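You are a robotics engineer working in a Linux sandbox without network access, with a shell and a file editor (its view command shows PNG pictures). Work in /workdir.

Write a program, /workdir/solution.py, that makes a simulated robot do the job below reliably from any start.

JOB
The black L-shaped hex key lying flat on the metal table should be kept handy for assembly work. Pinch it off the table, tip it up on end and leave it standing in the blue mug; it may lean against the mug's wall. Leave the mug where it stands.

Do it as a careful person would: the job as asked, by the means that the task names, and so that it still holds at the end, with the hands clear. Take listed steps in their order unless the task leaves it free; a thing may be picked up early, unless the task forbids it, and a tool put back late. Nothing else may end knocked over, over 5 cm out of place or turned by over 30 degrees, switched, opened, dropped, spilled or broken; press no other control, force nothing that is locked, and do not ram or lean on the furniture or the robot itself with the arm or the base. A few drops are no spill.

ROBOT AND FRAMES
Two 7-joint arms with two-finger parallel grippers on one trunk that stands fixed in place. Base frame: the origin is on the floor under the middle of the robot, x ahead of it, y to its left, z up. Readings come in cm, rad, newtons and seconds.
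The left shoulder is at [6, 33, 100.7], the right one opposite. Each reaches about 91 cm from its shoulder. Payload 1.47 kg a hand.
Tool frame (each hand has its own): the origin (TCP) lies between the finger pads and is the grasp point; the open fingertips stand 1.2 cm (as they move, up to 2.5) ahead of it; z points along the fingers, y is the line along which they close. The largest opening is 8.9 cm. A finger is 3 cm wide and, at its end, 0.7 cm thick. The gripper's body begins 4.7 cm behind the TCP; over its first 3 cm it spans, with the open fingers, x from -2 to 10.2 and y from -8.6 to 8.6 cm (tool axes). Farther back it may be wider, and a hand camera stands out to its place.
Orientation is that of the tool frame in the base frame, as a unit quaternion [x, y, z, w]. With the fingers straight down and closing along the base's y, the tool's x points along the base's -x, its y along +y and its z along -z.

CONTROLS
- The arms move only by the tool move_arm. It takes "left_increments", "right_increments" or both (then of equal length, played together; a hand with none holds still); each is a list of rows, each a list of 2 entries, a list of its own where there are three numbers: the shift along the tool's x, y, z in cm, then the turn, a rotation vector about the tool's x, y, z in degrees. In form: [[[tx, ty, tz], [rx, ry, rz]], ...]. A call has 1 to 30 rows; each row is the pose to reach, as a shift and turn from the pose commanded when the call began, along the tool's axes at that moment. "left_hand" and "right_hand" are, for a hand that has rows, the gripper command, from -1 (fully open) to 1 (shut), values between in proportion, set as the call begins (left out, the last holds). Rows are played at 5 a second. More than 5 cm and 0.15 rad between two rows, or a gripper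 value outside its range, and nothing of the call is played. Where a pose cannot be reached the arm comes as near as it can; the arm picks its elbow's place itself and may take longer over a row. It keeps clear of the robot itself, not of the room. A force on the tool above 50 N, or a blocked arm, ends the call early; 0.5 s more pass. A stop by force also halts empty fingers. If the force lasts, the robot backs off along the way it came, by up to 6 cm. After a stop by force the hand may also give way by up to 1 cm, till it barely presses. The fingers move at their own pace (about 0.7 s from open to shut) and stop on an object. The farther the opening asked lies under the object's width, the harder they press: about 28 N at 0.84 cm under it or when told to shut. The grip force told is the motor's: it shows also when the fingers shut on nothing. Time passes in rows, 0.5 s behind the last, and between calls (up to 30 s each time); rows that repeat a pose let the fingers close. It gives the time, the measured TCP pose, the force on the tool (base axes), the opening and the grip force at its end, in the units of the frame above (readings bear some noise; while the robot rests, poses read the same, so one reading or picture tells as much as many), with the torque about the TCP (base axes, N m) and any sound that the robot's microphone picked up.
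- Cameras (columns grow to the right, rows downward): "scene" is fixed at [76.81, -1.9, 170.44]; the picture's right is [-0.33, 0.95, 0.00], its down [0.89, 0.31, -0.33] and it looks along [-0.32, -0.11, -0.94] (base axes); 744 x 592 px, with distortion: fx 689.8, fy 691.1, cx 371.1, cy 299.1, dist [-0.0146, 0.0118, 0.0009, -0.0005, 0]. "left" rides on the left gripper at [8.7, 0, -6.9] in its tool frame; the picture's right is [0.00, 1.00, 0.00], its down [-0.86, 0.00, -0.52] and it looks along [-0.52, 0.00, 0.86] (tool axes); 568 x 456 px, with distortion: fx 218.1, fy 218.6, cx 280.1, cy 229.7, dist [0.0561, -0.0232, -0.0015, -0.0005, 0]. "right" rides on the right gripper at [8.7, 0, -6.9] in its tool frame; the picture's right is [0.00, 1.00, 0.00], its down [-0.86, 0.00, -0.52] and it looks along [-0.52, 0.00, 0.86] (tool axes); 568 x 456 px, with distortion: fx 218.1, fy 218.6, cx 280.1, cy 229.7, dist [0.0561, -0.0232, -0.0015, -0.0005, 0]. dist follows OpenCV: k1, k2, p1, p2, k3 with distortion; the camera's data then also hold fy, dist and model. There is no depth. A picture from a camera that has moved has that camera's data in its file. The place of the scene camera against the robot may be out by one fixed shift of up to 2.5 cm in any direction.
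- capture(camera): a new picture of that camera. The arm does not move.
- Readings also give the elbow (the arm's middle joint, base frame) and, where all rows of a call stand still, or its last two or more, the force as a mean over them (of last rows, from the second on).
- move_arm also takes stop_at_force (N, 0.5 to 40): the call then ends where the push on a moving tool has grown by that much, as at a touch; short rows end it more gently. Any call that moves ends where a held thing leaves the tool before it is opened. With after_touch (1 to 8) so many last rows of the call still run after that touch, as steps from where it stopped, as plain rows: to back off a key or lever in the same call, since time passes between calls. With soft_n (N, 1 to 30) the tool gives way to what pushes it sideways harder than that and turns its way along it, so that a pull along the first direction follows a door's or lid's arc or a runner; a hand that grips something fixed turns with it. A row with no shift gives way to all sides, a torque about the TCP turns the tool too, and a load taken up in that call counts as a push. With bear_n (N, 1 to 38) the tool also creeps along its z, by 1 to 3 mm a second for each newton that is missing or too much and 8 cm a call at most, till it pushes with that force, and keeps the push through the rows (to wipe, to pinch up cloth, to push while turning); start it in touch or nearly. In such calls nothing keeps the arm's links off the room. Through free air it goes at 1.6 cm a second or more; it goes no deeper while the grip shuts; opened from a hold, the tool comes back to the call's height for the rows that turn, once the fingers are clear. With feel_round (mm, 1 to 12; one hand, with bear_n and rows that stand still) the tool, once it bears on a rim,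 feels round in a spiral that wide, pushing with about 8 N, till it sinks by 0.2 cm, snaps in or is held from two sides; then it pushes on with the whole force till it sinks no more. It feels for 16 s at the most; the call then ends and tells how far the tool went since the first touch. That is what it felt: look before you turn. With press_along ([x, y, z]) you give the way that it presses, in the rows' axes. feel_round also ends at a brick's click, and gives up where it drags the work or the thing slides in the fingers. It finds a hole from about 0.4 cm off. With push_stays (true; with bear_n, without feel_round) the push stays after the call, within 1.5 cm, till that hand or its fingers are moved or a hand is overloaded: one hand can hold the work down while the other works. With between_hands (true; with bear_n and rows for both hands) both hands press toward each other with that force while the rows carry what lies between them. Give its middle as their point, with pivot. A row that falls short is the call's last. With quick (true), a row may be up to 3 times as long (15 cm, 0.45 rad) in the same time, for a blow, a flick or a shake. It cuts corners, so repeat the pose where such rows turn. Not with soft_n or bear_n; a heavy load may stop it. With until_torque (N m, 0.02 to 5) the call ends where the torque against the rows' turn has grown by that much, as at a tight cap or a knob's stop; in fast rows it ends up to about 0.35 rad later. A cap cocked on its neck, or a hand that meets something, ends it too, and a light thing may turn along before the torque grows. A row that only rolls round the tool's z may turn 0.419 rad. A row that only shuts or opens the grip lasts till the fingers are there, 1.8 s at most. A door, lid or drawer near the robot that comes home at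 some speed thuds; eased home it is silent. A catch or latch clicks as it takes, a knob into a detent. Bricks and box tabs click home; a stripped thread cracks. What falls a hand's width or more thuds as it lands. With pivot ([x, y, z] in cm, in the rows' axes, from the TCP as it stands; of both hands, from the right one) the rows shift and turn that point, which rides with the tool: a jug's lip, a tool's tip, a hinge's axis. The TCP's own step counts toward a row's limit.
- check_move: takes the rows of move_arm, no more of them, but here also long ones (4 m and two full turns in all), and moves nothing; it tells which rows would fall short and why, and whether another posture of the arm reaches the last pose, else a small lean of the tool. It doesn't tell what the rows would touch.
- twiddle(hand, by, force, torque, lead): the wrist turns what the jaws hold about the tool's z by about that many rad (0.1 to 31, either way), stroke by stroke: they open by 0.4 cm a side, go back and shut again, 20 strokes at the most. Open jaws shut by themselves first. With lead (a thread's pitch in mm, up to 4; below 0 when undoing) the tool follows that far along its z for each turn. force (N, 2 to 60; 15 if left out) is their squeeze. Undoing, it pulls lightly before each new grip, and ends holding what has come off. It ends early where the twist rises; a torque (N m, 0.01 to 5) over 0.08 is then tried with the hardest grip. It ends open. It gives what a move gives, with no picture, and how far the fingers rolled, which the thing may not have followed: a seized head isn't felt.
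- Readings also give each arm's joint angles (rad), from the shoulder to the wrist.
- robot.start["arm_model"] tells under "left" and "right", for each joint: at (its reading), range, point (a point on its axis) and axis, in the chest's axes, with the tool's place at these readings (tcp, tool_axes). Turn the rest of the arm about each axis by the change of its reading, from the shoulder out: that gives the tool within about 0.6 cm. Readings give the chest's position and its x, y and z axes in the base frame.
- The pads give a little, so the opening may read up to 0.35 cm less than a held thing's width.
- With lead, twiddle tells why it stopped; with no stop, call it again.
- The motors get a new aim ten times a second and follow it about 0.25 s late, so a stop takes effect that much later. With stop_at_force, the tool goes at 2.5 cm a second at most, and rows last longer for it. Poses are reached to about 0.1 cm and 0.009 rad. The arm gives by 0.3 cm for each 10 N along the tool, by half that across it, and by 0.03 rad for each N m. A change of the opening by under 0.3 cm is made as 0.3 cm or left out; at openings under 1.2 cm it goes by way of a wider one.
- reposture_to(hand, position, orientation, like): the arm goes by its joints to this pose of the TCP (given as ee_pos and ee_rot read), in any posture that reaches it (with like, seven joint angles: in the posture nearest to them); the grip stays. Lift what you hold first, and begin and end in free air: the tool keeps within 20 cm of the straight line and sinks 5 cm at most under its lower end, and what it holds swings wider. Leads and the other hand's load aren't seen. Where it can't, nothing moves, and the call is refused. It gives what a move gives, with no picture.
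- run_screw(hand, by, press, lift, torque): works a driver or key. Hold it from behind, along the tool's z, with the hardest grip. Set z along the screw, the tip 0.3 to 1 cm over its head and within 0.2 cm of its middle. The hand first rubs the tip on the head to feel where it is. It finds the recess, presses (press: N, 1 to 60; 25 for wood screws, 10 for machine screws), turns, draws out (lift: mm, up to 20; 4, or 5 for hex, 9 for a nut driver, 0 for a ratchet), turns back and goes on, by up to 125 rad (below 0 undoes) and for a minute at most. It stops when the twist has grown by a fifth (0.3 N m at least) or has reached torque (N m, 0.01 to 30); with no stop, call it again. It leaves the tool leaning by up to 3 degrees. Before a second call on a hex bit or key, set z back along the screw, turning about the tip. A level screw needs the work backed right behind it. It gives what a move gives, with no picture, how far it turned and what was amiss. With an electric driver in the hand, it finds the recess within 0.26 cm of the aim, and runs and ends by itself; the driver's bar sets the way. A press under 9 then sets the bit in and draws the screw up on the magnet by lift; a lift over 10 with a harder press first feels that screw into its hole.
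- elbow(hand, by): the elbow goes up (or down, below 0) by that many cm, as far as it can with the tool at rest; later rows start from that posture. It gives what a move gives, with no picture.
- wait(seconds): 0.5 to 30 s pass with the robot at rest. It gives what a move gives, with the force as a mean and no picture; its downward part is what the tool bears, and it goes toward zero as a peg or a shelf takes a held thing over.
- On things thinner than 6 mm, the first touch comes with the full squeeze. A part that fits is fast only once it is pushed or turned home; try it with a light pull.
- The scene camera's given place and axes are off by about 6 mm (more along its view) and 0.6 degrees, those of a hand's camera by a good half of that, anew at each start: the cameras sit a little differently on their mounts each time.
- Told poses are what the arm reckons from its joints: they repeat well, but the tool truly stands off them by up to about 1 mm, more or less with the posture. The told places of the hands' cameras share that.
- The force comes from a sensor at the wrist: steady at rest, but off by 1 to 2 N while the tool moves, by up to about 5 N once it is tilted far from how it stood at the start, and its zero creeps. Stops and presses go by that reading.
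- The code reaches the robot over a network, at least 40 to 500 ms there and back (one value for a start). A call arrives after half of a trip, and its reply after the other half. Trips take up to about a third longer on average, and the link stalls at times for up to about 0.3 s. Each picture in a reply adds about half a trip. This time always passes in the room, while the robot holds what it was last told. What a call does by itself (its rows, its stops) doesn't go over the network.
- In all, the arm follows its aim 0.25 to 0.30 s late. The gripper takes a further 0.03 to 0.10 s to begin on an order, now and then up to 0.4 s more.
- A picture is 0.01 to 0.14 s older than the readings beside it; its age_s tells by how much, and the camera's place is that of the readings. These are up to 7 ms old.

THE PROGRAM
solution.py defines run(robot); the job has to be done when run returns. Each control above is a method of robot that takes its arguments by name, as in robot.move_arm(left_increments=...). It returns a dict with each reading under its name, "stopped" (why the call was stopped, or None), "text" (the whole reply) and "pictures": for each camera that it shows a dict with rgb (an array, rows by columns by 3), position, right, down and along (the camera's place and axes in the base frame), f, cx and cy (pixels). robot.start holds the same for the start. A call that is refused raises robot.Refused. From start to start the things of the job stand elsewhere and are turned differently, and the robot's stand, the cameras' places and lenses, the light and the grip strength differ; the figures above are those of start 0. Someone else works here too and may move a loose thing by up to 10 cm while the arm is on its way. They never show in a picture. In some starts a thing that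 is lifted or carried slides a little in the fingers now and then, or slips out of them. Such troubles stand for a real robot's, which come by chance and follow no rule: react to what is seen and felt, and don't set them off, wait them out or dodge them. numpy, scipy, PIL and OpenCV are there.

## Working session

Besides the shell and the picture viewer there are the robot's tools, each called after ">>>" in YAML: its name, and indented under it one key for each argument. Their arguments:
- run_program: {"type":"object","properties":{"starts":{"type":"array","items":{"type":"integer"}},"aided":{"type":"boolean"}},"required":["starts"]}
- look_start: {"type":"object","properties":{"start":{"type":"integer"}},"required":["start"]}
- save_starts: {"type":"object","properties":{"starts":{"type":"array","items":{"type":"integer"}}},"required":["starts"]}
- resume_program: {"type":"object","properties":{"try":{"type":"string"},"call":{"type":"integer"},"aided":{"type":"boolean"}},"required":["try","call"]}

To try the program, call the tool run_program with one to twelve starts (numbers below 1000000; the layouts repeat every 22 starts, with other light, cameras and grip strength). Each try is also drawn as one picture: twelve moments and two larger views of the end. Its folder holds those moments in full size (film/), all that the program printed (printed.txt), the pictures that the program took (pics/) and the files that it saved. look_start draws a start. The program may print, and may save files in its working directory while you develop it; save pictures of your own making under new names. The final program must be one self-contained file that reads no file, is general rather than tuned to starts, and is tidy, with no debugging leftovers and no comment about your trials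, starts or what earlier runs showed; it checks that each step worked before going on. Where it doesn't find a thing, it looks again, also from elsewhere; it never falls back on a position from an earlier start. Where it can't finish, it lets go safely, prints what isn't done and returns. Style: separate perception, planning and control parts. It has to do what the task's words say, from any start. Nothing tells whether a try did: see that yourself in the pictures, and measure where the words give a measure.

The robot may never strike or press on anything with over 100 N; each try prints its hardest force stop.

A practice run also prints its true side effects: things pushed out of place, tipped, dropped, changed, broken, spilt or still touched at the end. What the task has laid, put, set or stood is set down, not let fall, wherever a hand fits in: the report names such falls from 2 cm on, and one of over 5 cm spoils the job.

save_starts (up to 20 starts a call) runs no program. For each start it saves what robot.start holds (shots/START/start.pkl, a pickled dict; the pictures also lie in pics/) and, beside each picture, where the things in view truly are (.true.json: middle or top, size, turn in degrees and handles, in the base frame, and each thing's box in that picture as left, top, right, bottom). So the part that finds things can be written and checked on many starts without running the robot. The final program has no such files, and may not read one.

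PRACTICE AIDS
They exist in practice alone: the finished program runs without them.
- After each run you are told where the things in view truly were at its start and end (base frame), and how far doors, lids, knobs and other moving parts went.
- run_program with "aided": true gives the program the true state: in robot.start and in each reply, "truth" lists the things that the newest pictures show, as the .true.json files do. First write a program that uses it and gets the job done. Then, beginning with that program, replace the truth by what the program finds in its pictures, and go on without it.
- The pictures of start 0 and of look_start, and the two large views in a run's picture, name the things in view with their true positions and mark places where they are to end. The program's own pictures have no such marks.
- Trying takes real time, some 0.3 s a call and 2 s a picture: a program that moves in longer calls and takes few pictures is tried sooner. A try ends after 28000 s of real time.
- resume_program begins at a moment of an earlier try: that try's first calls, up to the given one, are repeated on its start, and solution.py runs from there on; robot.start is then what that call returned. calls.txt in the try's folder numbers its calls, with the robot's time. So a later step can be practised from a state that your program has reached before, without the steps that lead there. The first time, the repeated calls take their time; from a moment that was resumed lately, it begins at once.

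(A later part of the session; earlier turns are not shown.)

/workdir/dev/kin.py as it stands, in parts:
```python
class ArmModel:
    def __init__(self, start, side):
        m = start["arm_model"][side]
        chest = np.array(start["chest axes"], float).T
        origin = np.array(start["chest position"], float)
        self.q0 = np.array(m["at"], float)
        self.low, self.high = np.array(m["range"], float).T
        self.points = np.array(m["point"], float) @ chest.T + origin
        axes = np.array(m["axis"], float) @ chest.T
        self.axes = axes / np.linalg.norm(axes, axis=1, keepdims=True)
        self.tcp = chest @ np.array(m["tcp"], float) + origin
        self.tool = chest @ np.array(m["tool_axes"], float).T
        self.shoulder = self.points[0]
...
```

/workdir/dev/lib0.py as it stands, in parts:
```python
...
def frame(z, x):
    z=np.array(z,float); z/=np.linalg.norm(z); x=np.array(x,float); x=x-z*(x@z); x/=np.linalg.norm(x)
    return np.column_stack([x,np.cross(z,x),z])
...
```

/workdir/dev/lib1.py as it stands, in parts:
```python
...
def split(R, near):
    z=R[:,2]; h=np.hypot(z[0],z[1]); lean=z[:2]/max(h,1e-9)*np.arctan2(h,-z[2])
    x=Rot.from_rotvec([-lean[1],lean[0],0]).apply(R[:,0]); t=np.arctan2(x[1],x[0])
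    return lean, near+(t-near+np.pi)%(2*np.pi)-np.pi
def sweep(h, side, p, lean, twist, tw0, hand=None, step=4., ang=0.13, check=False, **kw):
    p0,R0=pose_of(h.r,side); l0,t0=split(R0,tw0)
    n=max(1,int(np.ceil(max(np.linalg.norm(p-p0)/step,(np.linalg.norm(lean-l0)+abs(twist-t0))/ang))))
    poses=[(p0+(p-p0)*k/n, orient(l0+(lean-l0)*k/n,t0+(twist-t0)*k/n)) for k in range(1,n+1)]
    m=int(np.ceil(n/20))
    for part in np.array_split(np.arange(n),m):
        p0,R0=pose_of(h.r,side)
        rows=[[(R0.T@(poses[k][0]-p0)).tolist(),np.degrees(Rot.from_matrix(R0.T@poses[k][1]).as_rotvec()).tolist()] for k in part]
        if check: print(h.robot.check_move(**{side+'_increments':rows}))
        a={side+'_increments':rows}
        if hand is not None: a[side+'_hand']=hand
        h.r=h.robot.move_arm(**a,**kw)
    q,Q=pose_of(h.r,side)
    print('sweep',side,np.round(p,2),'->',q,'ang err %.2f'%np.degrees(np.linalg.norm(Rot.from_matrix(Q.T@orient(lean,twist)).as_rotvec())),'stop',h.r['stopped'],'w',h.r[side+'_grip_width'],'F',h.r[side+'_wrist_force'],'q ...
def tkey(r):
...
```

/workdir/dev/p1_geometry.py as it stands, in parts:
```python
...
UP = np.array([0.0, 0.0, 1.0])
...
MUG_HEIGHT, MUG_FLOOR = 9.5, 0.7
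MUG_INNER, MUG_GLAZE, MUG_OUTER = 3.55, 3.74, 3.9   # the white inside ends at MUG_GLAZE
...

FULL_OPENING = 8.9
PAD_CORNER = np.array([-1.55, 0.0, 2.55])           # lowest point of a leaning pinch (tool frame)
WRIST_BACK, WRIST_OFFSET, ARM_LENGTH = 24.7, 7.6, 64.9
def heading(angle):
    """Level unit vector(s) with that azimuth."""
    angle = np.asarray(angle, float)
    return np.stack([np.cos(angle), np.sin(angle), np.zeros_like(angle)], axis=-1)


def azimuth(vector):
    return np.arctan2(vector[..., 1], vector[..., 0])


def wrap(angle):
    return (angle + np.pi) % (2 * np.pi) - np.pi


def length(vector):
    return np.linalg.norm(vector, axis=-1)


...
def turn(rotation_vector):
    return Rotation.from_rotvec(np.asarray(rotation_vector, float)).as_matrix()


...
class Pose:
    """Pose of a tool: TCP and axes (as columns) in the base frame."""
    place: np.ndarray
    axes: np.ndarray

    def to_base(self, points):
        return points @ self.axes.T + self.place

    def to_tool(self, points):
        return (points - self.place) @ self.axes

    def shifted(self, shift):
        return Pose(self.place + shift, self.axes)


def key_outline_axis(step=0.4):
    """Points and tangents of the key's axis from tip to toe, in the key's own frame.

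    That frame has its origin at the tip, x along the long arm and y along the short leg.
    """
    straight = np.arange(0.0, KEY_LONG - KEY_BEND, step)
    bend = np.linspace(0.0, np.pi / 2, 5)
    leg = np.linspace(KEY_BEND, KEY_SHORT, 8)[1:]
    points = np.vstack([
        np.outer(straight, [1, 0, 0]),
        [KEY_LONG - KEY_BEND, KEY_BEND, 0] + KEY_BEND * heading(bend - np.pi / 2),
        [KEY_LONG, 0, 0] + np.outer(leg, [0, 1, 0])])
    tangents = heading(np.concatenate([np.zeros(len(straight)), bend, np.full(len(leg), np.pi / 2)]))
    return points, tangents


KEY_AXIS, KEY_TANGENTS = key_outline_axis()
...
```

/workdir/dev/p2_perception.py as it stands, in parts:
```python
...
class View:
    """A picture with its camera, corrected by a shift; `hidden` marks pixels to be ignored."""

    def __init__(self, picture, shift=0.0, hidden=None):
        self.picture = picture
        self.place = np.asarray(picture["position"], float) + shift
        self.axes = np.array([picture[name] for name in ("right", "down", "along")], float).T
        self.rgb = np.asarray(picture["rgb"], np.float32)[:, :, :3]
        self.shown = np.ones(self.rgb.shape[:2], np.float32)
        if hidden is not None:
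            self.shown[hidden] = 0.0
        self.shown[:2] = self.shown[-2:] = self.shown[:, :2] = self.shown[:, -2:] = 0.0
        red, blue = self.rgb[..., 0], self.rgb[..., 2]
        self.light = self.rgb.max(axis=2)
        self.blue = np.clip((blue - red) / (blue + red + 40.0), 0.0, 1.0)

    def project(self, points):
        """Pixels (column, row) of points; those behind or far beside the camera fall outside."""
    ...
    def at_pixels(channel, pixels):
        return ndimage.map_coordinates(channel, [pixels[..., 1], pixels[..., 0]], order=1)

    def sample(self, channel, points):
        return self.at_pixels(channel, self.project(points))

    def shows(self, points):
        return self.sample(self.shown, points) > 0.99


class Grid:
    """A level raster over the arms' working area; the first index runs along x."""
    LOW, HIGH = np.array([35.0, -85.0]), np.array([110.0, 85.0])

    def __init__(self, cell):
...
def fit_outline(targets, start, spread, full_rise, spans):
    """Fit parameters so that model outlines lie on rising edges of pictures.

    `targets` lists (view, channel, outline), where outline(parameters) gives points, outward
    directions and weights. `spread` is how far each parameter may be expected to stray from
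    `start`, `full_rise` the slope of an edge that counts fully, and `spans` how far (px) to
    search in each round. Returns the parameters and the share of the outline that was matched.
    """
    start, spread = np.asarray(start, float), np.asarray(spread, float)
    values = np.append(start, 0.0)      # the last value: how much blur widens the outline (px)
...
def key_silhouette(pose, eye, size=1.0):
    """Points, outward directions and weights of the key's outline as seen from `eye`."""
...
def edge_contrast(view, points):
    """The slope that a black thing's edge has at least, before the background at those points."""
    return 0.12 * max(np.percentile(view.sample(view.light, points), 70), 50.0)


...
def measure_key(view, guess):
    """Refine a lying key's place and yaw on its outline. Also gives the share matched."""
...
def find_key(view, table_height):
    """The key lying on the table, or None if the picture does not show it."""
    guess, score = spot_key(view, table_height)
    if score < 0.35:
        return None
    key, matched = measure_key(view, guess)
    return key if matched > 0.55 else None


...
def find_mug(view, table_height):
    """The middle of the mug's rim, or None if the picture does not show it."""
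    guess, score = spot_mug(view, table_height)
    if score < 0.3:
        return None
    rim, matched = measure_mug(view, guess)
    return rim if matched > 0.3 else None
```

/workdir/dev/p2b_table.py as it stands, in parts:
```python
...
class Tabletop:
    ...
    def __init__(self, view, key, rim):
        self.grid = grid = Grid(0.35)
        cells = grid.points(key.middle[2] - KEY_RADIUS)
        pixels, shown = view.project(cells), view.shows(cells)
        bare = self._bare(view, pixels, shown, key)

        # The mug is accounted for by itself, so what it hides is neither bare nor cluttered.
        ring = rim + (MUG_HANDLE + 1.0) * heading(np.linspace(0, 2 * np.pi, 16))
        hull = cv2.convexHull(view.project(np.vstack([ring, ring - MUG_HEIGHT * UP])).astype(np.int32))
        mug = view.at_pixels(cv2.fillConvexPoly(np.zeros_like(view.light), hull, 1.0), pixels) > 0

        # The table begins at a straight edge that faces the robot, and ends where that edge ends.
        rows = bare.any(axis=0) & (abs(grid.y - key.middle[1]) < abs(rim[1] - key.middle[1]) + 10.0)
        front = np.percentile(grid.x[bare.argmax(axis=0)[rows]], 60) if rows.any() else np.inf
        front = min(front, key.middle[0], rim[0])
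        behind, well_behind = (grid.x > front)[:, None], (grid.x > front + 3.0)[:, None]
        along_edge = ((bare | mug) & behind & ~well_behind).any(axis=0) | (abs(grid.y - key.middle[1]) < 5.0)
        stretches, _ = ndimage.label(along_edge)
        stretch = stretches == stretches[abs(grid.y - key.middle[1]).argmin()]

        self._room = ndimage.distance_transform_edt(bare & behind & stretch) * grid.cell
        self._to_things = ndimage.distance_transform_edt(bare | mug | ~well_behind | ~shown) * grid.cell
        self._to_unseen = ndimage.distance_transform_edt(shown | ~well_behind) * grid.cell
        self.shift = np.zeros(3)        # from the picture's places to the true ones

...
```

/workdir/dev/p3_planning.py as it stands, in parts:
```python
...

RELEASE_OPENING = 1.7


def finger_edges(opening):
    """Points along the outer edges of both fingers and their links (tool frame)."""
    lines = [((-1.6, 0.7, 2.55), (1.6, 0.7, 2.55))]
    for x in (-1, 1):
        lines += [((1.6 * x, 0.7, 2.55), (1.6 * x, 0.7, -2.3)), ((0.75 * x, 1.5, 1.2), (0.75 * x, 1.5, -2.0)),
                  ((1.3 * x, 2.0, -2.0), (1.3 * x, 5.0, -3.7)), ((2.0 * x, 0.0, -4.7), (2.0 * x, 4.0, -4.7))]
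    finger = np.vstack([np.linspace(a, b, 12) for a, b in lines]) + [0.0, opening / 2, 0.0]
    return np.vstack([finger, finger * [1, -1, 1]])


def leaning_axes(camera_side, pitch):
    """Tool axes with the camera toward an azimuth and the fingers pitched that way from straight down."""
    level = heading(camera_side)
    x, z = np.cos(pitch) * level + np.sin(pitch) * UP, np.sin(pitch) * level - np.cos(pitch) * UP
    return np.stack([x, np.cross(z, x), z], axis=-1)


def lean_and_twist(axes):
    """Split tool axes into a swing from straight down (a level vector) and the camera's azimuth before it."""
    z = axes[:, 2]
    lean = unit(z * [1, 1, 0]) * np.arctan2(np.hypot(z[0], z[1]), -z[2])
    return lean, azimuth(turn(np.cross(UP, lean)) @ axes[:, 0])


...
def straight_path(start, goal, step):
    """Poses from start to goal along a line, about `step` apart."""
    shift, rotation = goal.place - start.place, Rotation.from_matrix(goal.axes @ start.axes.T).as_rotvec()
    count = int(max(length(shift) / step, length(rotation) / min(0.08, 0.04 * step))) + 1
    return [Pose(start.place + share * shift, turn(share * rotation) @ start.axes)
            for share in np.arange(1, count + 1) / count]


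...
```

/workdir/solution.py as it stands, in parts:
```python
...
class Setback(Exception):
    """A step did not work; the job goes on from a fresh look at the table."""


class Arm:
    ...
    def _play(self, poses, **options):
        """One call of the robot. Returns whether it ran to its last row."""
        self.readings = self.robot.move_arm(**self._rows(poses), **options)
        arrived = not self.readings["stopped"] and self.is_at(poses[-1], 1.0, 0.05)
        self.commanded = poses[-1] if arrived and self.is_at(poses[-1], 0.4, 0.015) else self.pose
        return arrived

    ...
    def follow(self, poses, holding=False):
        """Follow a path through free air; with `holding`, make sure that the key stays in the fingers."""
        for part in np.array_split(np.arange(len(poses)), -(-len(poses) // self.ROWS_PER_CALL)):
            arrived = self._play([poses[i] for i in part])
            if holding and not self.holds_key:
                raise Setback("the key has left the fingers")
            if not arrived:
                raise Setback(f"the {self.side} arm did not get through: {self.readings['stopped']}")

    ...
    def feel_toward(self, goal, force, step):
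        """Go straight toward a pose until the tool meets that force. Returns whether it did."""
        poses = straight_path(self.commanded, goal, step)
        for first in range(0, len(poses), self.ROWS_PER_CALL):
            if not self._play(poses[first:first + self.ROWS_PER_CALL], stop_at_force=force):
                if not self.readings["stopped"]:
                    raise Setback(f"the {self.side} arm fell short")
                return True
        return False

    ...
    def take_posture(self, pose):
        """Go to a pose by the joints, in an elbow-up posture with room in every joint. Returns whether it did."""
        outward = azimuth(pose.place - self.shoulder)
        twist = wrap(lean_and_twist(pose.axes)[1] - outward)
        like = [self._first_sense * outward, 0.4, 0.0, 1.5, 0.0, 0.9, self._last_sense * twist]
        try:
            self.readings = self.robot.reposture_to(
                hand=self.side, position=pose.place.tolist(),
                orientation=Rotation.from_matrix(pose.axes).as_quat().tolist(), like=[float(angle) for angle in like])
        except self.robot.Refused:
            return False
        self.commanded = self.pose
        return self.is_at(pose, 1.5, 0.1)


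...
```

View /tmp/a.png

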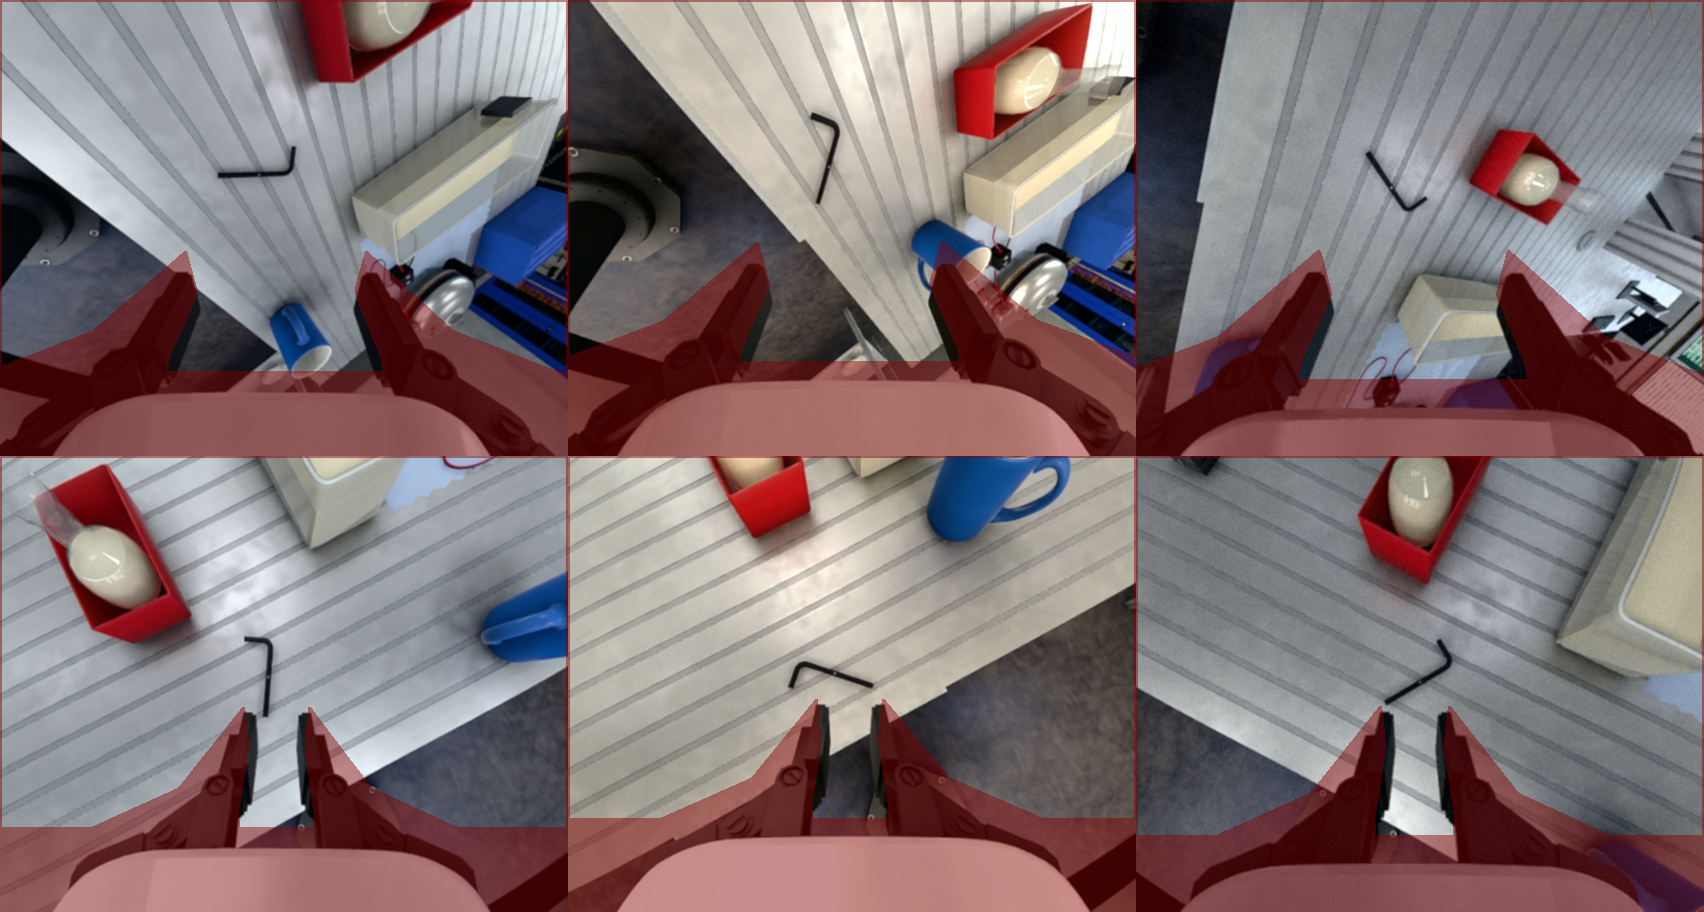

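```bash
cd /workdir/dev; python3 - <<'EOF'
import re
p=open('p1_geometry.py').read()
p=p.replace('''FULL_OPENING = 8.9
''','''FULL_OPENING, PINCH_OPENING, RELEASE_OPENING = 8.9, 2.4, 1.7
''')
p=p.replace('''def key_outline_axis(step=0.4):''','''def finger_edges(opening):
    """Points along the edges of both fingers and their links, one finger after the other (tool frame)."""
    lines = [((-1.6, 0.7, 2.55), (1.6, 0.7, 2.55))]
    for x in (-1, 1):
        lines += [((1.6 * x, 0.0, 2.55), (1.6 * x, 0.0, -2.3)), ((1.6 * x, 0.7, 2.55), (1.6 * x, 0.7, -2.3)),
                  ((0.75 * x, 1.5, 1.2), (0.75 * x, 1.5, -2.0)), ((1.3 * x, 2.0, -2.0), (1.3 * x, 5.0, -3.7)),
                  ((2.0 * x, 0.0, -4.7), (2.0 * x, 4.0, -4.7))]
    finger = np.vstack([np.linspace(a, b, 12) for a, b in lines]) + [0.0, opening / 2, 0.0]
    return np.vstack([finger, finger * [1, -1, 1]])


def key_outline_axis(step=0.4):''')
p=p.replace('''        return Pose(self.place + shift, self.axes)
''','''        return Pose(self.place + shift, self.axes)

    def carrying(self, held):
        """The pose in the base frame of a frame that is given in this one."""
        return Pose(self.to_base(held.place), self.axes @ held.axes)
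''')
p=p.replace('''    """Pose of a tool: TCP and axes (as columns) in the base frame."""''','''    """Origin and axes (as columns) of a frame, such as a tool's."""''')
open('p1_geometry.py','w').write(p)

p=open('p3_planning.py').read()
a=p.index('RELEASE_OPENING = 1.7'); b=p.index('def leaning_axes')
p=p[:a].rstrip('\n')+'\n\n\n'+p[b:]
open('p3_planning.py','w').write(p)

p=open('p2_perception.py').read()
p=p.replace('''    """A picture with its camera, corrected by a shift; `hidden` marks pixels to be ignored."""

    def __init__(self, picture, shift=0.0, hidden=None):''','''    """A picture with its camera, whose place is corrected by a shift."""

    def __init__(self, picture, shift=0.0):''')
p=p.replace('''        self.shown = np.ones(self.rgb.shape[:2], np.float32)
        if hidden is not None:
            self.shown[hidden] = 0.0
        self.shown[:2] = self.shown[-2:] = self.shown[:, :2] = self.shown[:, -2:] = 0.0
''','''        self.shown = np.zeros(self.rgb.shape[:2], np.float32)       # 1 where a pixel counts
        self.shown[2:-2, 2:-2] = 1.0
''')
p=p.replace('''        return self.sample(self.shown, points) > 0.99
''','''        return self.sample(self.shown, points) > 0.99

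    def cover(self, points):
        """The pixels that the convex hull of these points covers."""
        hull = cv2.convexHull(self.project(points).round().astype(np.int32))
        return cv2.fillConvexPoly(np.zeros_like(self.light), hull, 1.0)
''')
p=p.replace('''    if score < 0.35:
        return None
    key, matched = measure_key(view, guess)
    return key if matched > 0.55 else None''','''    if score < 0.5:
        return None
    key, matched = measure_key(view, guess)
    return key if matched > 0.8 else None''')
p=p.replace("return rim if matched > 0.3 else None","return rim if matched > 0.35 else None")
p+='''
def key_stands_in_mug(view, rim):
    """Whether a black bar shows against the white inside of the mug."""
    opening = view.cover(rim + (MUG_INNER - 0.3) * heading(np.linspace(0, 2 * np.pi, 24))) * view.shown > 0
    if not opening.any():
        return False
    pixels_per_cm = view.picture["f"] / length(rim - view.place)
    disk = cv2.getStructuringElement(cv2.MORPH_ELLIPSE, (int(1.6 * pixels_per_cm) | 1,) * 2)
    white = view.rgb[..., 0]
    dark = opening & (white < 0.45 * cv2.morphologyEx(white, cv2.MORPH_CLOSE, disk))
    return dark.sum() / pixels_per_cm ** 2 > 0.7


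'''
open('p2_perception.py','w').write(p)

p=open('p2b_table.py').read()
p=p.replace('''        hull = cv2.convexHull(view.project(np.vstack([ring, ring - MUG_HEIGHT * UP])).astype(np.int32))
        mug = view.at_pixels(cv2.fillConvexPoly(np.zeros_like(view.light), hull, 1.0), pixels) > 0
''','''        mug = view.at_pixels(view.cover(np.vstack([ring, ring - MUG_HEIGHT * UP])), pixels) > 0
''')
open('p2b_table.py','w').write(p)
EOF
cat > p2c_hand.py <<'EOF'
# ---- the hand and what it holds --------------------------------------------------------

def finger_silhouette():
    """Points and outward directions of the fingers' outline at the pinch opening (tool frame)."""
    lines = [((1.5, 0.28, 2.3), (1.5, 0.5, 2.3), (0, 0, 1), 4),
             ((1.5, 0.7, 2.15), (1.5, 0.7, 1.2), (0, 1, 0), 6),
             ((0.77, 0.9, 1.3), (0.77, 1.15, 1.3), (0, 0, 1), 4),
             ((0.77, 1.37, 1.1), (0.77, 1.37, -0.7), (0, 1, 0), 8),
             ((1.2, 0.03, 2.3), (-1.3, 0.03, 2.3), (0, -1, 0), 8),
             ((-1.5, 0.03, 2.0), (-1.5, 0.03, -0.4), (0, -1, 0), 6)]
    points = np.vstack([np.linspace(a, b, count) for a, b, _, count in lines]) + [0.0, PINCH_OPENING / 2, 0.0]
    outward = np.vstack([np.tile(direction, (count, 1)) for _, _, direction, count in lines])
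    return np.vstack([points, points * [1, -1, 1]]), np.vstack([outward, outward * [1, -1, 1]])


def dark_inside(view, points, outward):
    """How clearly the picture is darker inside an outline than outside it, for one outline or an array."""
    level = np.log(view.light + 20.0)
    step = view.sample(level, points + 0.15 * outward) - view.sample(level, points - 0.15 * outward)
    return (np.clip(step, -0.5, 0.5) * view.shows(points)).mean(axis=-1)


def measure_camera_shift(picture, tool):
    """How far a hand's camera sits from its told place (tool frame), going by where its fingers appear.

    Gives None where the fingers do not stand out against the background.
    """
    view = View(picture)
    points, outward = finger_silhouette()
    outward = outward @ tool.axes.T
    steps = np.arange(-1.5, 1.51, 0.1)
    shifts = np.stack(np.meshgrid(steps, steps, steps[::3]), axis=-1).reshape(-1, 3)
    guess = shifts[dark_inside(view, tool.to_base(points - shifts[:, None]), outward).argmax()]

    def outline(shift):
        return tool.to_base(points - shift), outward, np.ones(len(points))

    contrast = edge_contrast(view, outline(guess)[0] + 0.3 * outward)
    shift, matched = fit_outline([(view, view.light, outline)], guess, [0.6] * 3, contrast, (4, 3, 2))
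    return shift if matched > 0.6 else None


def hand_view(picture, tool, camera_shift, opening):
    """The view of a hand's camera with the hand itself masked out."""
    view = View(picture, tool.axes @ camera_shift)
    for finger in np.split(finger_edges(opening), 2):
        for part in (finger[finger[:, 2] > -2.4], finger[finger[:, 2] < -1.0]):
            view.shown *= 1.0 - view.cover(tool.to_base(part))
    view.shown[int(view.project(tool.to_base(np.array([0.0, 0.0, -3.0])))[1]):] = 0.0
    return view


def measure_held_key(view, tool, held):
    """The key's frame in the tool frame, which may have slid and swung from `held`; None if it is not seen."""
    axis = held.to_base(KEY_AXIS)
    gripped = length(axis - PAD_CORNER).argmin()
    pivot, tangent = axis[gripped], held.axes @ KEY_TANGENTS[gripped]

    def moved(slide, swing, roll=0.0, skew=0.0, aside=0.0):
        across = np.array([0.0, 1.0, 0.0])
        rotation = turn(swing * across + skew * np.cross(tangent, across)) @ turn(roll * tangent)
        return Pose(pivot + aside * across + rotation @ (held.place - pivot + slide * tangent), rotation @ held.axes)

    def outline(values):
        return key_silhouette(tool.carrying(moved(*values)), view.place)

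    guesses = np.array([(slide, swing, roll) for slide in np.arange(-1.6, 1.7, 0.2)
                        for swing in np.arange(-0.9, 0.91, 0.06) for roll in (-0.5, 0.0, 0.5)])
    outlines = [outline(guess) for guess in guesses]
    score = dark_inside(view, *(np.array([parts[i] for parts in outlines]) for i in (0, 1)))
    guess = guesses[(score - 0.01 * abs(guesses) @ [1.0, 3.0, 2.0]).argmax()]
    points, outward, _ = outline(guess)
    values, matched = fit_outline([(view, view.light, outline)], [*guess, 0.0, 0.0], [0.5, 0.1, 0.3, 0.03, 0.1],
                                  edge_contrast(view, points + 0.3 * outward), (5, 3, 2))
    return moved(*values) if matched > 0.55 else None


EOF
cat > p4_control.py <<'EOF'
# ======================================================================================
# Control
# ======================================================================================

class Setback(Exception):
    """A step did not work; the job goes on from a fresh look at the table."""


class Blocked(Setback):
    """An arm did not get where it was sent."""


class Arm:
    """Moves one arm and its fingers, keeps its latest readings and takes its camera's pictures."""
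    ROWS_PER_CALL = 20

    def __init__(self, robot, side):
        self.robot, self.side, self.readings = robot, side, robot.start
        model = robot.start["arm_model"][side]
        chest = np.array(robot.start["chest axes"], float).T
        self.shoulder = np.array(robot.start["chest position"], float) + chest @ model["point"][0]
        self._first_sense = np.sign(model["axis"][0][2])
        self._last_sense = -np.sign(np.dot(model["axis"][6], model["tool_axes"][2]))
        self.commanded = self.pose
        self.camera_shift = np.zeros(3)
        self.held = None        # the key's frame in the tool frame while the fingers are shut on it

    @property
    def pose(self):
        return Pose(np.array(self.readings[self.side + "_ee_pos"], float),
                    Rotation.from_quat(self.readings[self.side + "_ee_rot"]).as_matrix())

    @property
    def opening(self):
        return self.readings[self.side + "_grip_width"]

    def is_at(self, pose, distance, angle):
        now = self.pose
        return (length(now.place - pose.place) < distance
                and Rotation.from_matrix(now.axes.T @ pose.axes).magnitude() < angle)

    def look(self):
        """A new picture; with the fingers at the pinch opening it also tells where the camera truly sits."""
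        picture = self.robot.capture(camera=self.side)["pictures"][self.side]
        if abs(self.opening - PINCH_OPENING) < 0.15:
            shift = measure_camera_shift(picture, self.pose)
            self.camera_shift = self.camera_shift if shift is None else shift
        return hand_view(picture, self.pose, self.camera_shift, self.opening)

    def _play(self, poses, **options):
        """One call of the robot. Returns whether it ran to its last row."""
        start = self.commanded
        rows = [[start.to_tool(pose.place).tolist(),
                 Rotation.from_matrix(start.axes.T @ pose.axes).as_rotvec(degrees=True).tolist()] for pose in poses]
        self.readings = self.robot.move_arm(**{self.side + "_increments": rows}, **options)
        arrived = not self.readings["stopped"] and self.is_at(poses[-1], 1.0, 0.05)
        self.commanded = poses[-1] if arrived and self.is_at(poses[-1], 0.4, 0.015) else self.pose
        if self.held is not None and not 0.35 < self.opening < 1.0:
            self.held = None
            raise Setback("the key is not in the fingers")
        return arrived

    def follow(self, poses):
        """Follow a path through free air."""
        for part in np.array_split(np.arange(len(poses)), -(-len(poses) // self.ROWS_PER_CALL)):
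            if not self._play([poses[i] for i in part]):
                raise Blocked(f"the {self.side} arm did not get through")

    def move_straight(self, goal, step=1.5):
        self.follow(straight_path(self.commanded, goal, step))

    def feel_toward(self, goal, force, step):
        """Go straight toward a pose until the tool meets that force. Returns whether it did."""
        poses = straight_path(self.commanded, goal, step)
        for first in range(0, len(poses), self.ROWS_PER_CALL):
            if not self._play(poses[first:first + self.ROWS_PER_CALL], stop_at_force=force):
                if not self.readings["stopped"]:
                    raise Blocked(f"the {self.side} arm fell short")
                return True
        return False

    def set_opening(self, opening, held=None):
        """Open or shut the fingers; `held` tells how the key is going to sit in them."""
        self.held = held
        self._play([self.commanded] * 4, **{self.side + "_hand": 1.0 - 2.0 * opening / FULL_OPENING})

    def take_posture(self, pose):
        """Go to a pose by the joints, in an elbow-up posture with room in every joint. Returns whether it did."""
        outward = azimuth(pose.place - self.shoulder)
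        twist = wrap(lean_and_twist(pose.axes)[1] - outward)
        like = [self._first_sense * outward, 0.4, 0.0, 1.5, 0.0, 0.9, self._last_sense * twist]
        try:
            self.readings = self.robot.reposture_to(
                hand=self.side, position=pose.place.tolist(),
                orientation=Rotation.from_matrix(pose.axes).as_quat().tolist(), like=[float(angle) for angle in like])
        except self.robot.Refused:
            return False
        self.commanded = self.pose
        return self.is_at(pose, 1.5, 0.1)


EOF
cat ../runs/004_start0/printed.txt | cut -c1-600 | head -60; cat ../runs/005_start0/calls.txt | head
```

```text
go right [ 30 -45 112] -> [ 29.94 -45.01 111.98] ang err 0.16 stop None w 8.87 gf 0.1 F [-0.3, 0.4, 0.2] q [1.063, -1.189, -0.621, 2.112, -0.651, 2.037, -2.674] pics []
tw0 -3.1520289051680503
{'stopped': None, 'text': 'every row is in reach', 'every row is in reach': '', 'truth': [{'name': 'large hex key', 'centre': [71.3, 0.8, 85.3], 'size': [9.5, 3.6, 0.6], 'yaw': -32.0, 'tilt': 0, 'foot_top_z': [85.0, 85.6], 'handles': [[69.7, 0.1, 85.3]]}, {'name': 'mug', 'top': [61.6, -28.6, 85.7], 'size': [5.1, 5.1], 'yaw': 76.0}, {'name': 'mug', 'centre': [62.0, -26.9, 89.7], 'size': [11.6, 7.8, 9.5], 'yaw': 76.0, 'tilt': 0, 'foot_top_z': [85.0, 94.5], 'handles': [[63.3, -21.7, 90.5]]}], 'pictures': {}}
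{'stopped': None, 'text': 'every row is in reach', 'every row is in reach': '', 'truth': [{'name': 'large hex key', 'centre': [71.3, 0.8, 85.3], 'size': [9.5, 3.6, 0.6], 'yaw': -32.0, 'tilt': 0, 'foot_top_z': [85.0, 85.6], 'handles': [[69.7, 0.1, 85.3]]}, {'name': 'mug', 'top': [61.6, -28.6, 85.7], 'size': [5.1, 5.1], 'yaw': 76.0}, {'name': 'round flask', 'centre': [86.8, 8.0, 91.8], 'size': [6.6, 6.6, 12.8], 'yaw': -90.0, 'tilt': 0, 'foot_top_z': [85.4, 98.2]}, {'name': 'mug', 'centre': [62.0, -26.9, 89.7], 'size': [11.6, 7.8, 9.5], 'yaw': 76.0, 'tilt': 0, 'foot_top_z': [85.0, 94.5], 'handles
sweep left [ 67.5    1.41 101.98] -> [ 67.5    1.38 102.01] ang err 0.13 stop None w 2.18 F [0.1, 0.1, 0.1] q [0.496, 0.344, -0.031, 1.695, 0.131, 0.499, -0.185] elbow [19.1, 26.09, 126.49]
   KEY {'centre': [71.3, 0.8, 85.3], 'size': [9.5, 3.6, 0.6], 'yaw': -32.0, 'tilt': 0, 'foot_top_z': [85.0, 85.6], 'handles': [[69.7, 0.1, 85.3]]}
sweep left [67.5   1.41 90.98] -> [67.5   1.44 90.96] ang err 0.18 stop None w 2.18 F [0.1, 0.0, 0.1] q [0.461, 0.483, 0.019, 1.822, 0.176, 0.232, -0.244] elbow [22.3, 24.81, 124.18]
   KEY {'centre': [71.3, 0.8, 85.3], 'size': [9.5, 3.6, 0.6], 'yaw': -32.0, 'tilt': 0, 'foot_top_z': [85.0, 85.6], 'handles': [[69.7, 0.1, 85.3]]}
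sweep left [67.5   1.41 88.68] -> [67.5   1.37 88.67] ang err 0.38 stop None w 2.18 F [-0.1, 0.2, -0.3] q [0.456, 0.524, 0.031, 1.838, 0.18, 0.169, -0.253] elbow [23.22, 24.39, 123.39]
sweep left [67.5   1.41 87.58] -> [67.6   1.4  87.84] ang err 0.18 stop stopped in row 11 (left hand): the force on the tool changed by as much as was asked; the commanded pose now lies on the row's line, as far along as the tool got w 2.18 F [0.2, -0.1, 0.8] q [0.443, 0.543, 0.044, 1.831, 0.185, 0.164, -0.26] elbow [23.6, 24.4, 123.09]
sweep left [67.6   1.4  87.89] -> [67.51  1.36 87.85] ang err 0.13 stop None w 2.21 F [0.3, 0.2, 0.4] q [0.445, 0.539, 0.042, 1.834, 0.185, 0.162, -0.258] elbow [23.6, 24.4, 123.09]
   KEY {'centre': [71.3, 0.8, 85.3], 'size': [9.5, 3.6, 0.6], 'yaw': -32.0, 'tilt': 0, 'foot_top_z': [85.0, 85.6], 'handles': [[69.7, 0.1, 85.3]]}
grip 1.0 w 0.71 gf 27.5 F [0.3, -0.2, 0.1] [67.5, 1.36, 87.84]
   KEY {'centre': [71.3, 0.8, 85.3], 'size': [9.5, 3.6, 0.6], 'yaw': -31.0, 'tilt': 0, 'foot_top_z': [85.0, 85.6], 'handles': [[69.7, 0.1, 85.3]]}
sweep left [67.6   1.4  90.84] -> [67.61  1.4  90.89] ang err 0.13 stop None w 0.71 F [0.4, -0.2, -0.2] q [0.454, 0.489, 0.026, 1.817, 0.173, 0.232, -0.243] elbow [22.51, 24.81, 124.08]
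   KEY {'centre': [71.4, 0.9, 88.3], 'size': [9.5, 3.6, 0.6], 'yaw': -31.0, 'tilt': 0, 'foot_top_z': [88.0, 88.7], 'handles': [[69.9, 0.1, 88.4]]}
sweep left [ 67.6    1.4  107.84] -> [ 67.67   1.38 107.84] ang err 0.52 stop None w 0.71 F [0.0, 0.2, -0.2] q [0.482, 0.314, -0.021, 1.567, 0.098, 0.656, -0.145] elbow [18.49, 26.59, 126.9]
key dir [-0.1507238   0.16698896 -0.97437006]
{'stopped': None, 'text': 'every row is in reach', 'every row is in reach': '', 'truth': [{'name': 'large hex key', 'centre': [71.4, 0.9, 105.3], 'size': [9.5, 3.6, 0.6], 'yaw': -31.0, 'tilt': 1, 'foot_top_z': [104.9, 105.6], 'handles': [[69.9, 0.1, 105.3]]}, {'name': 'mug', 'top': [61.6, -28.6, 85.7], 'size': [5.1, 5.1], 'yaw': 76.0}, {'name': 'round flask', 'centre': [86.8, 8.0, 91.8], 'size': [6.6, 6.6, 12.8], 'yaw': -90.0, 'tilt': 0, 'foot_top_z': [85.4, 98.2]}, {'name': 'small bin', 'centre': [88.8, 8.0, 87.8], 'size': [8.2, 15.0, 5.6], 'yaw': -91.0, 'tilt': 0, 'foot_top_z': [85.0, 90.6]}
{'stopped': None, 'text': 'every row is in reach', 'every row is in reach': '', 'truth': [{'name': 'large hex key', 'centre': [64.6, -8.0, 105.5], 'size': [9.5, 3.6, 0.6], 'yaw': -108.0, 'tilt': 51, 'foot_top_z': [102.0, 109.1], 'handles': [[64.0, -6.4, 105.1]]}, {'name': 'mug', 'top': [61.6, -28.6, 85.7], 'size': [5.1, 5.1], 'yaw': 76.0}, {'name': 'mug', 'centre': [62.0, -26.9, 89.7], 'size': [11.6, 7.8, 9.5], 'yaw': 76.0, 'tilt': 0, 'foot_top_z': [85.0, 94.5], 'handles': [[63.3, -21.7, 90.5]]}, {'name': 'round flask', 'centre': [86.8, 8.0, 91.8], 'size': [6.6, 6.6, 12.8], 'yaw': -90.0, 'tilt
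sweep left [ 58. -10. 108.] -> [ 58.02  -9.98 108.02] ang err 0.18 stop None w 0.71 F [0.2, -0.3, -0.1] q [-0.243, 0.356, 1.019, 1.78, -0.386, 0.454, -3.061] elbow [19.49, 31.69, 127.2]
   KEY {'centre': [58.2, -12.3, 104.1], 'size': [9.5, 3.6, 0.6], 'yaw': 135.0, 'tilt': 78, 'foot_top_z': [99.4, 108.8], 'handles': [[59.4, -11.4, 105.0]]}
{'stopped': None, 'text': 'every row is in reach', 'every row is in reach': '', 'truth': [{'name': 'large hex key', 'centre': [58.2, -12.3, 104.1], 'size': [9.5, 3.6, 0.6], 'yaw': 135.0, 'tilt': 78, 'foot_top_z': [99.3, 108.8], 'handles': [[59.4, -11.4, 105.0]]}, {'name': 'mug', 'top': [61.6, -28.6, 85.7], 'size': [5.1, 5.1], 'yaw': 76.0}, {'name': 'mug', 'centre': [62.0, -26.9, 89.7], 'size': [11.6, 7.8, 9.5], 'yaw': 76.0, 'tilt': 0, 'foot_top_z': [85.0, 94.5], 'handles': [[63.3, -21.7, 90.5]]}, {'name': 'round flask', 'centre': [86.8, 8.0, 91.8], 'size': [6.6, 6.6, 12.8], 'yaw': -90.0, 'tilt
sweep left [ 61.24 -28.2  105.45] -> [ 61.22 -28.23 105.39] ang err 0.21 stop None w 0.71 F [-0.2, -0.1, -0.5] q [0.518, 0.937, 0.71, 0.855, -0.745, 0.785, -2.861] elbow [26.9, 17.11, 114.8]
   KEY {'centre': [61.3, -30.5, 101.4], 'size': [9.5, 3.6, 0.6], 'yaw': 134.0, 'tilt': 77, 'foot_top_z': [96.7, 106.1], 'handles': [[62.6, -29.7, 102.4]]}
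sweep left [ 61.24 -28.2   96.45] -> [ 61.26 -28.19  96.42] ang err 0.21 stop None w 0.71 F [0.3, -0.1, 0.1] q [0.478, 0.972, 0.644, 1.045, -0.813, 0.574, -2.754] elbow [28.1, 17.99, 113.71]
sweep left [ 61.24 -28.2   93.45] -> [ 61.28 -28.25  94.27] ang err 0.21 stop stopped in row 9 (left hand): the force on the tool changed by as much as was asked; the commanded pose now lies on the row's line, as far along as the tool got w 0.71 F [0.3, -0.2, 0.3] q [0.482, 0.993, 0.621, 1.066, -0.833, 0.532, -2.731] elbow [28.38, 17.8, 113.11]
   KEY {'centre': [61.5, -30.5, 90.3], 'size': [9.5, 3.6, 0.6], 'yaw': 133.0, 'tilt': 77, 'foot_top_z': [85.6, 95.0], 'handles': [[62.7, -29.7, 91.3]]}
grip 0.62 w 1.67 gf 0.0 F [0.4, -0.3, 0.0] [61.29, -28.25, 94.28]
   KEY {'centre': [62.1, -30.3, 90.3], 'size': [9.5, 3.6, 0.6], 'yaw': 156.0, 'tilt': 74, 'foot_top_z': [85.4, 95.1], 'handles': [[63.5, -29.5, 91.0]]}
sweep left [ 59.5  -26.26  97.25] -> [ 59.46 -26.23  97.23] ang err 0.21 stop None w 1.67 F [0.1, -0.1, 0.1] q [0.407, 0.85, 0.648, 1.246, -0.826, 0.511, -2.691] elbow [27.5, 20.28, 116.92]
sweep left [ 55.91 -22.29 103.2 ] -> [ 55.95 -22.21 103.18] ang err 0.28 stop None w 1.67 F [0.2, 0.1, 0.3] q [0.246, 0.607, 0.752, 1.501, -0.75, 0.503, -2.688] elbow [24.41, 24.7, 122.59]
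   KEY {'centre': [62.1, -30.3, 90.3], 'size': [9.5, 3.6, 0.6], 'yaw': 156.0, 'tilt': 74, 'foot_top_z': [85.4, 95.1], 'handles': [[63.5, -29.5, 91.0]]}
   KEY {'centre': [62.1, -30.3, 90.3], 'size': [9.5, 3.6, 0.6], 'yaw': 156.0, 'tilt': 74, 'foot_top_z': [85.4, 95.1], 'handles': [[63.5, -29.5, 91.0]]}
1 2.9 s reposture_to
2 5.8 s reposture_to
3 5.9 s check_move
4 9.0 s move_arm
5 12.2 s move_arm
6 12.3 s capture
7 12.4 s check_move
8 17.2 s move_arm
9 17.2 s capture
10 17.3 s check_move
```

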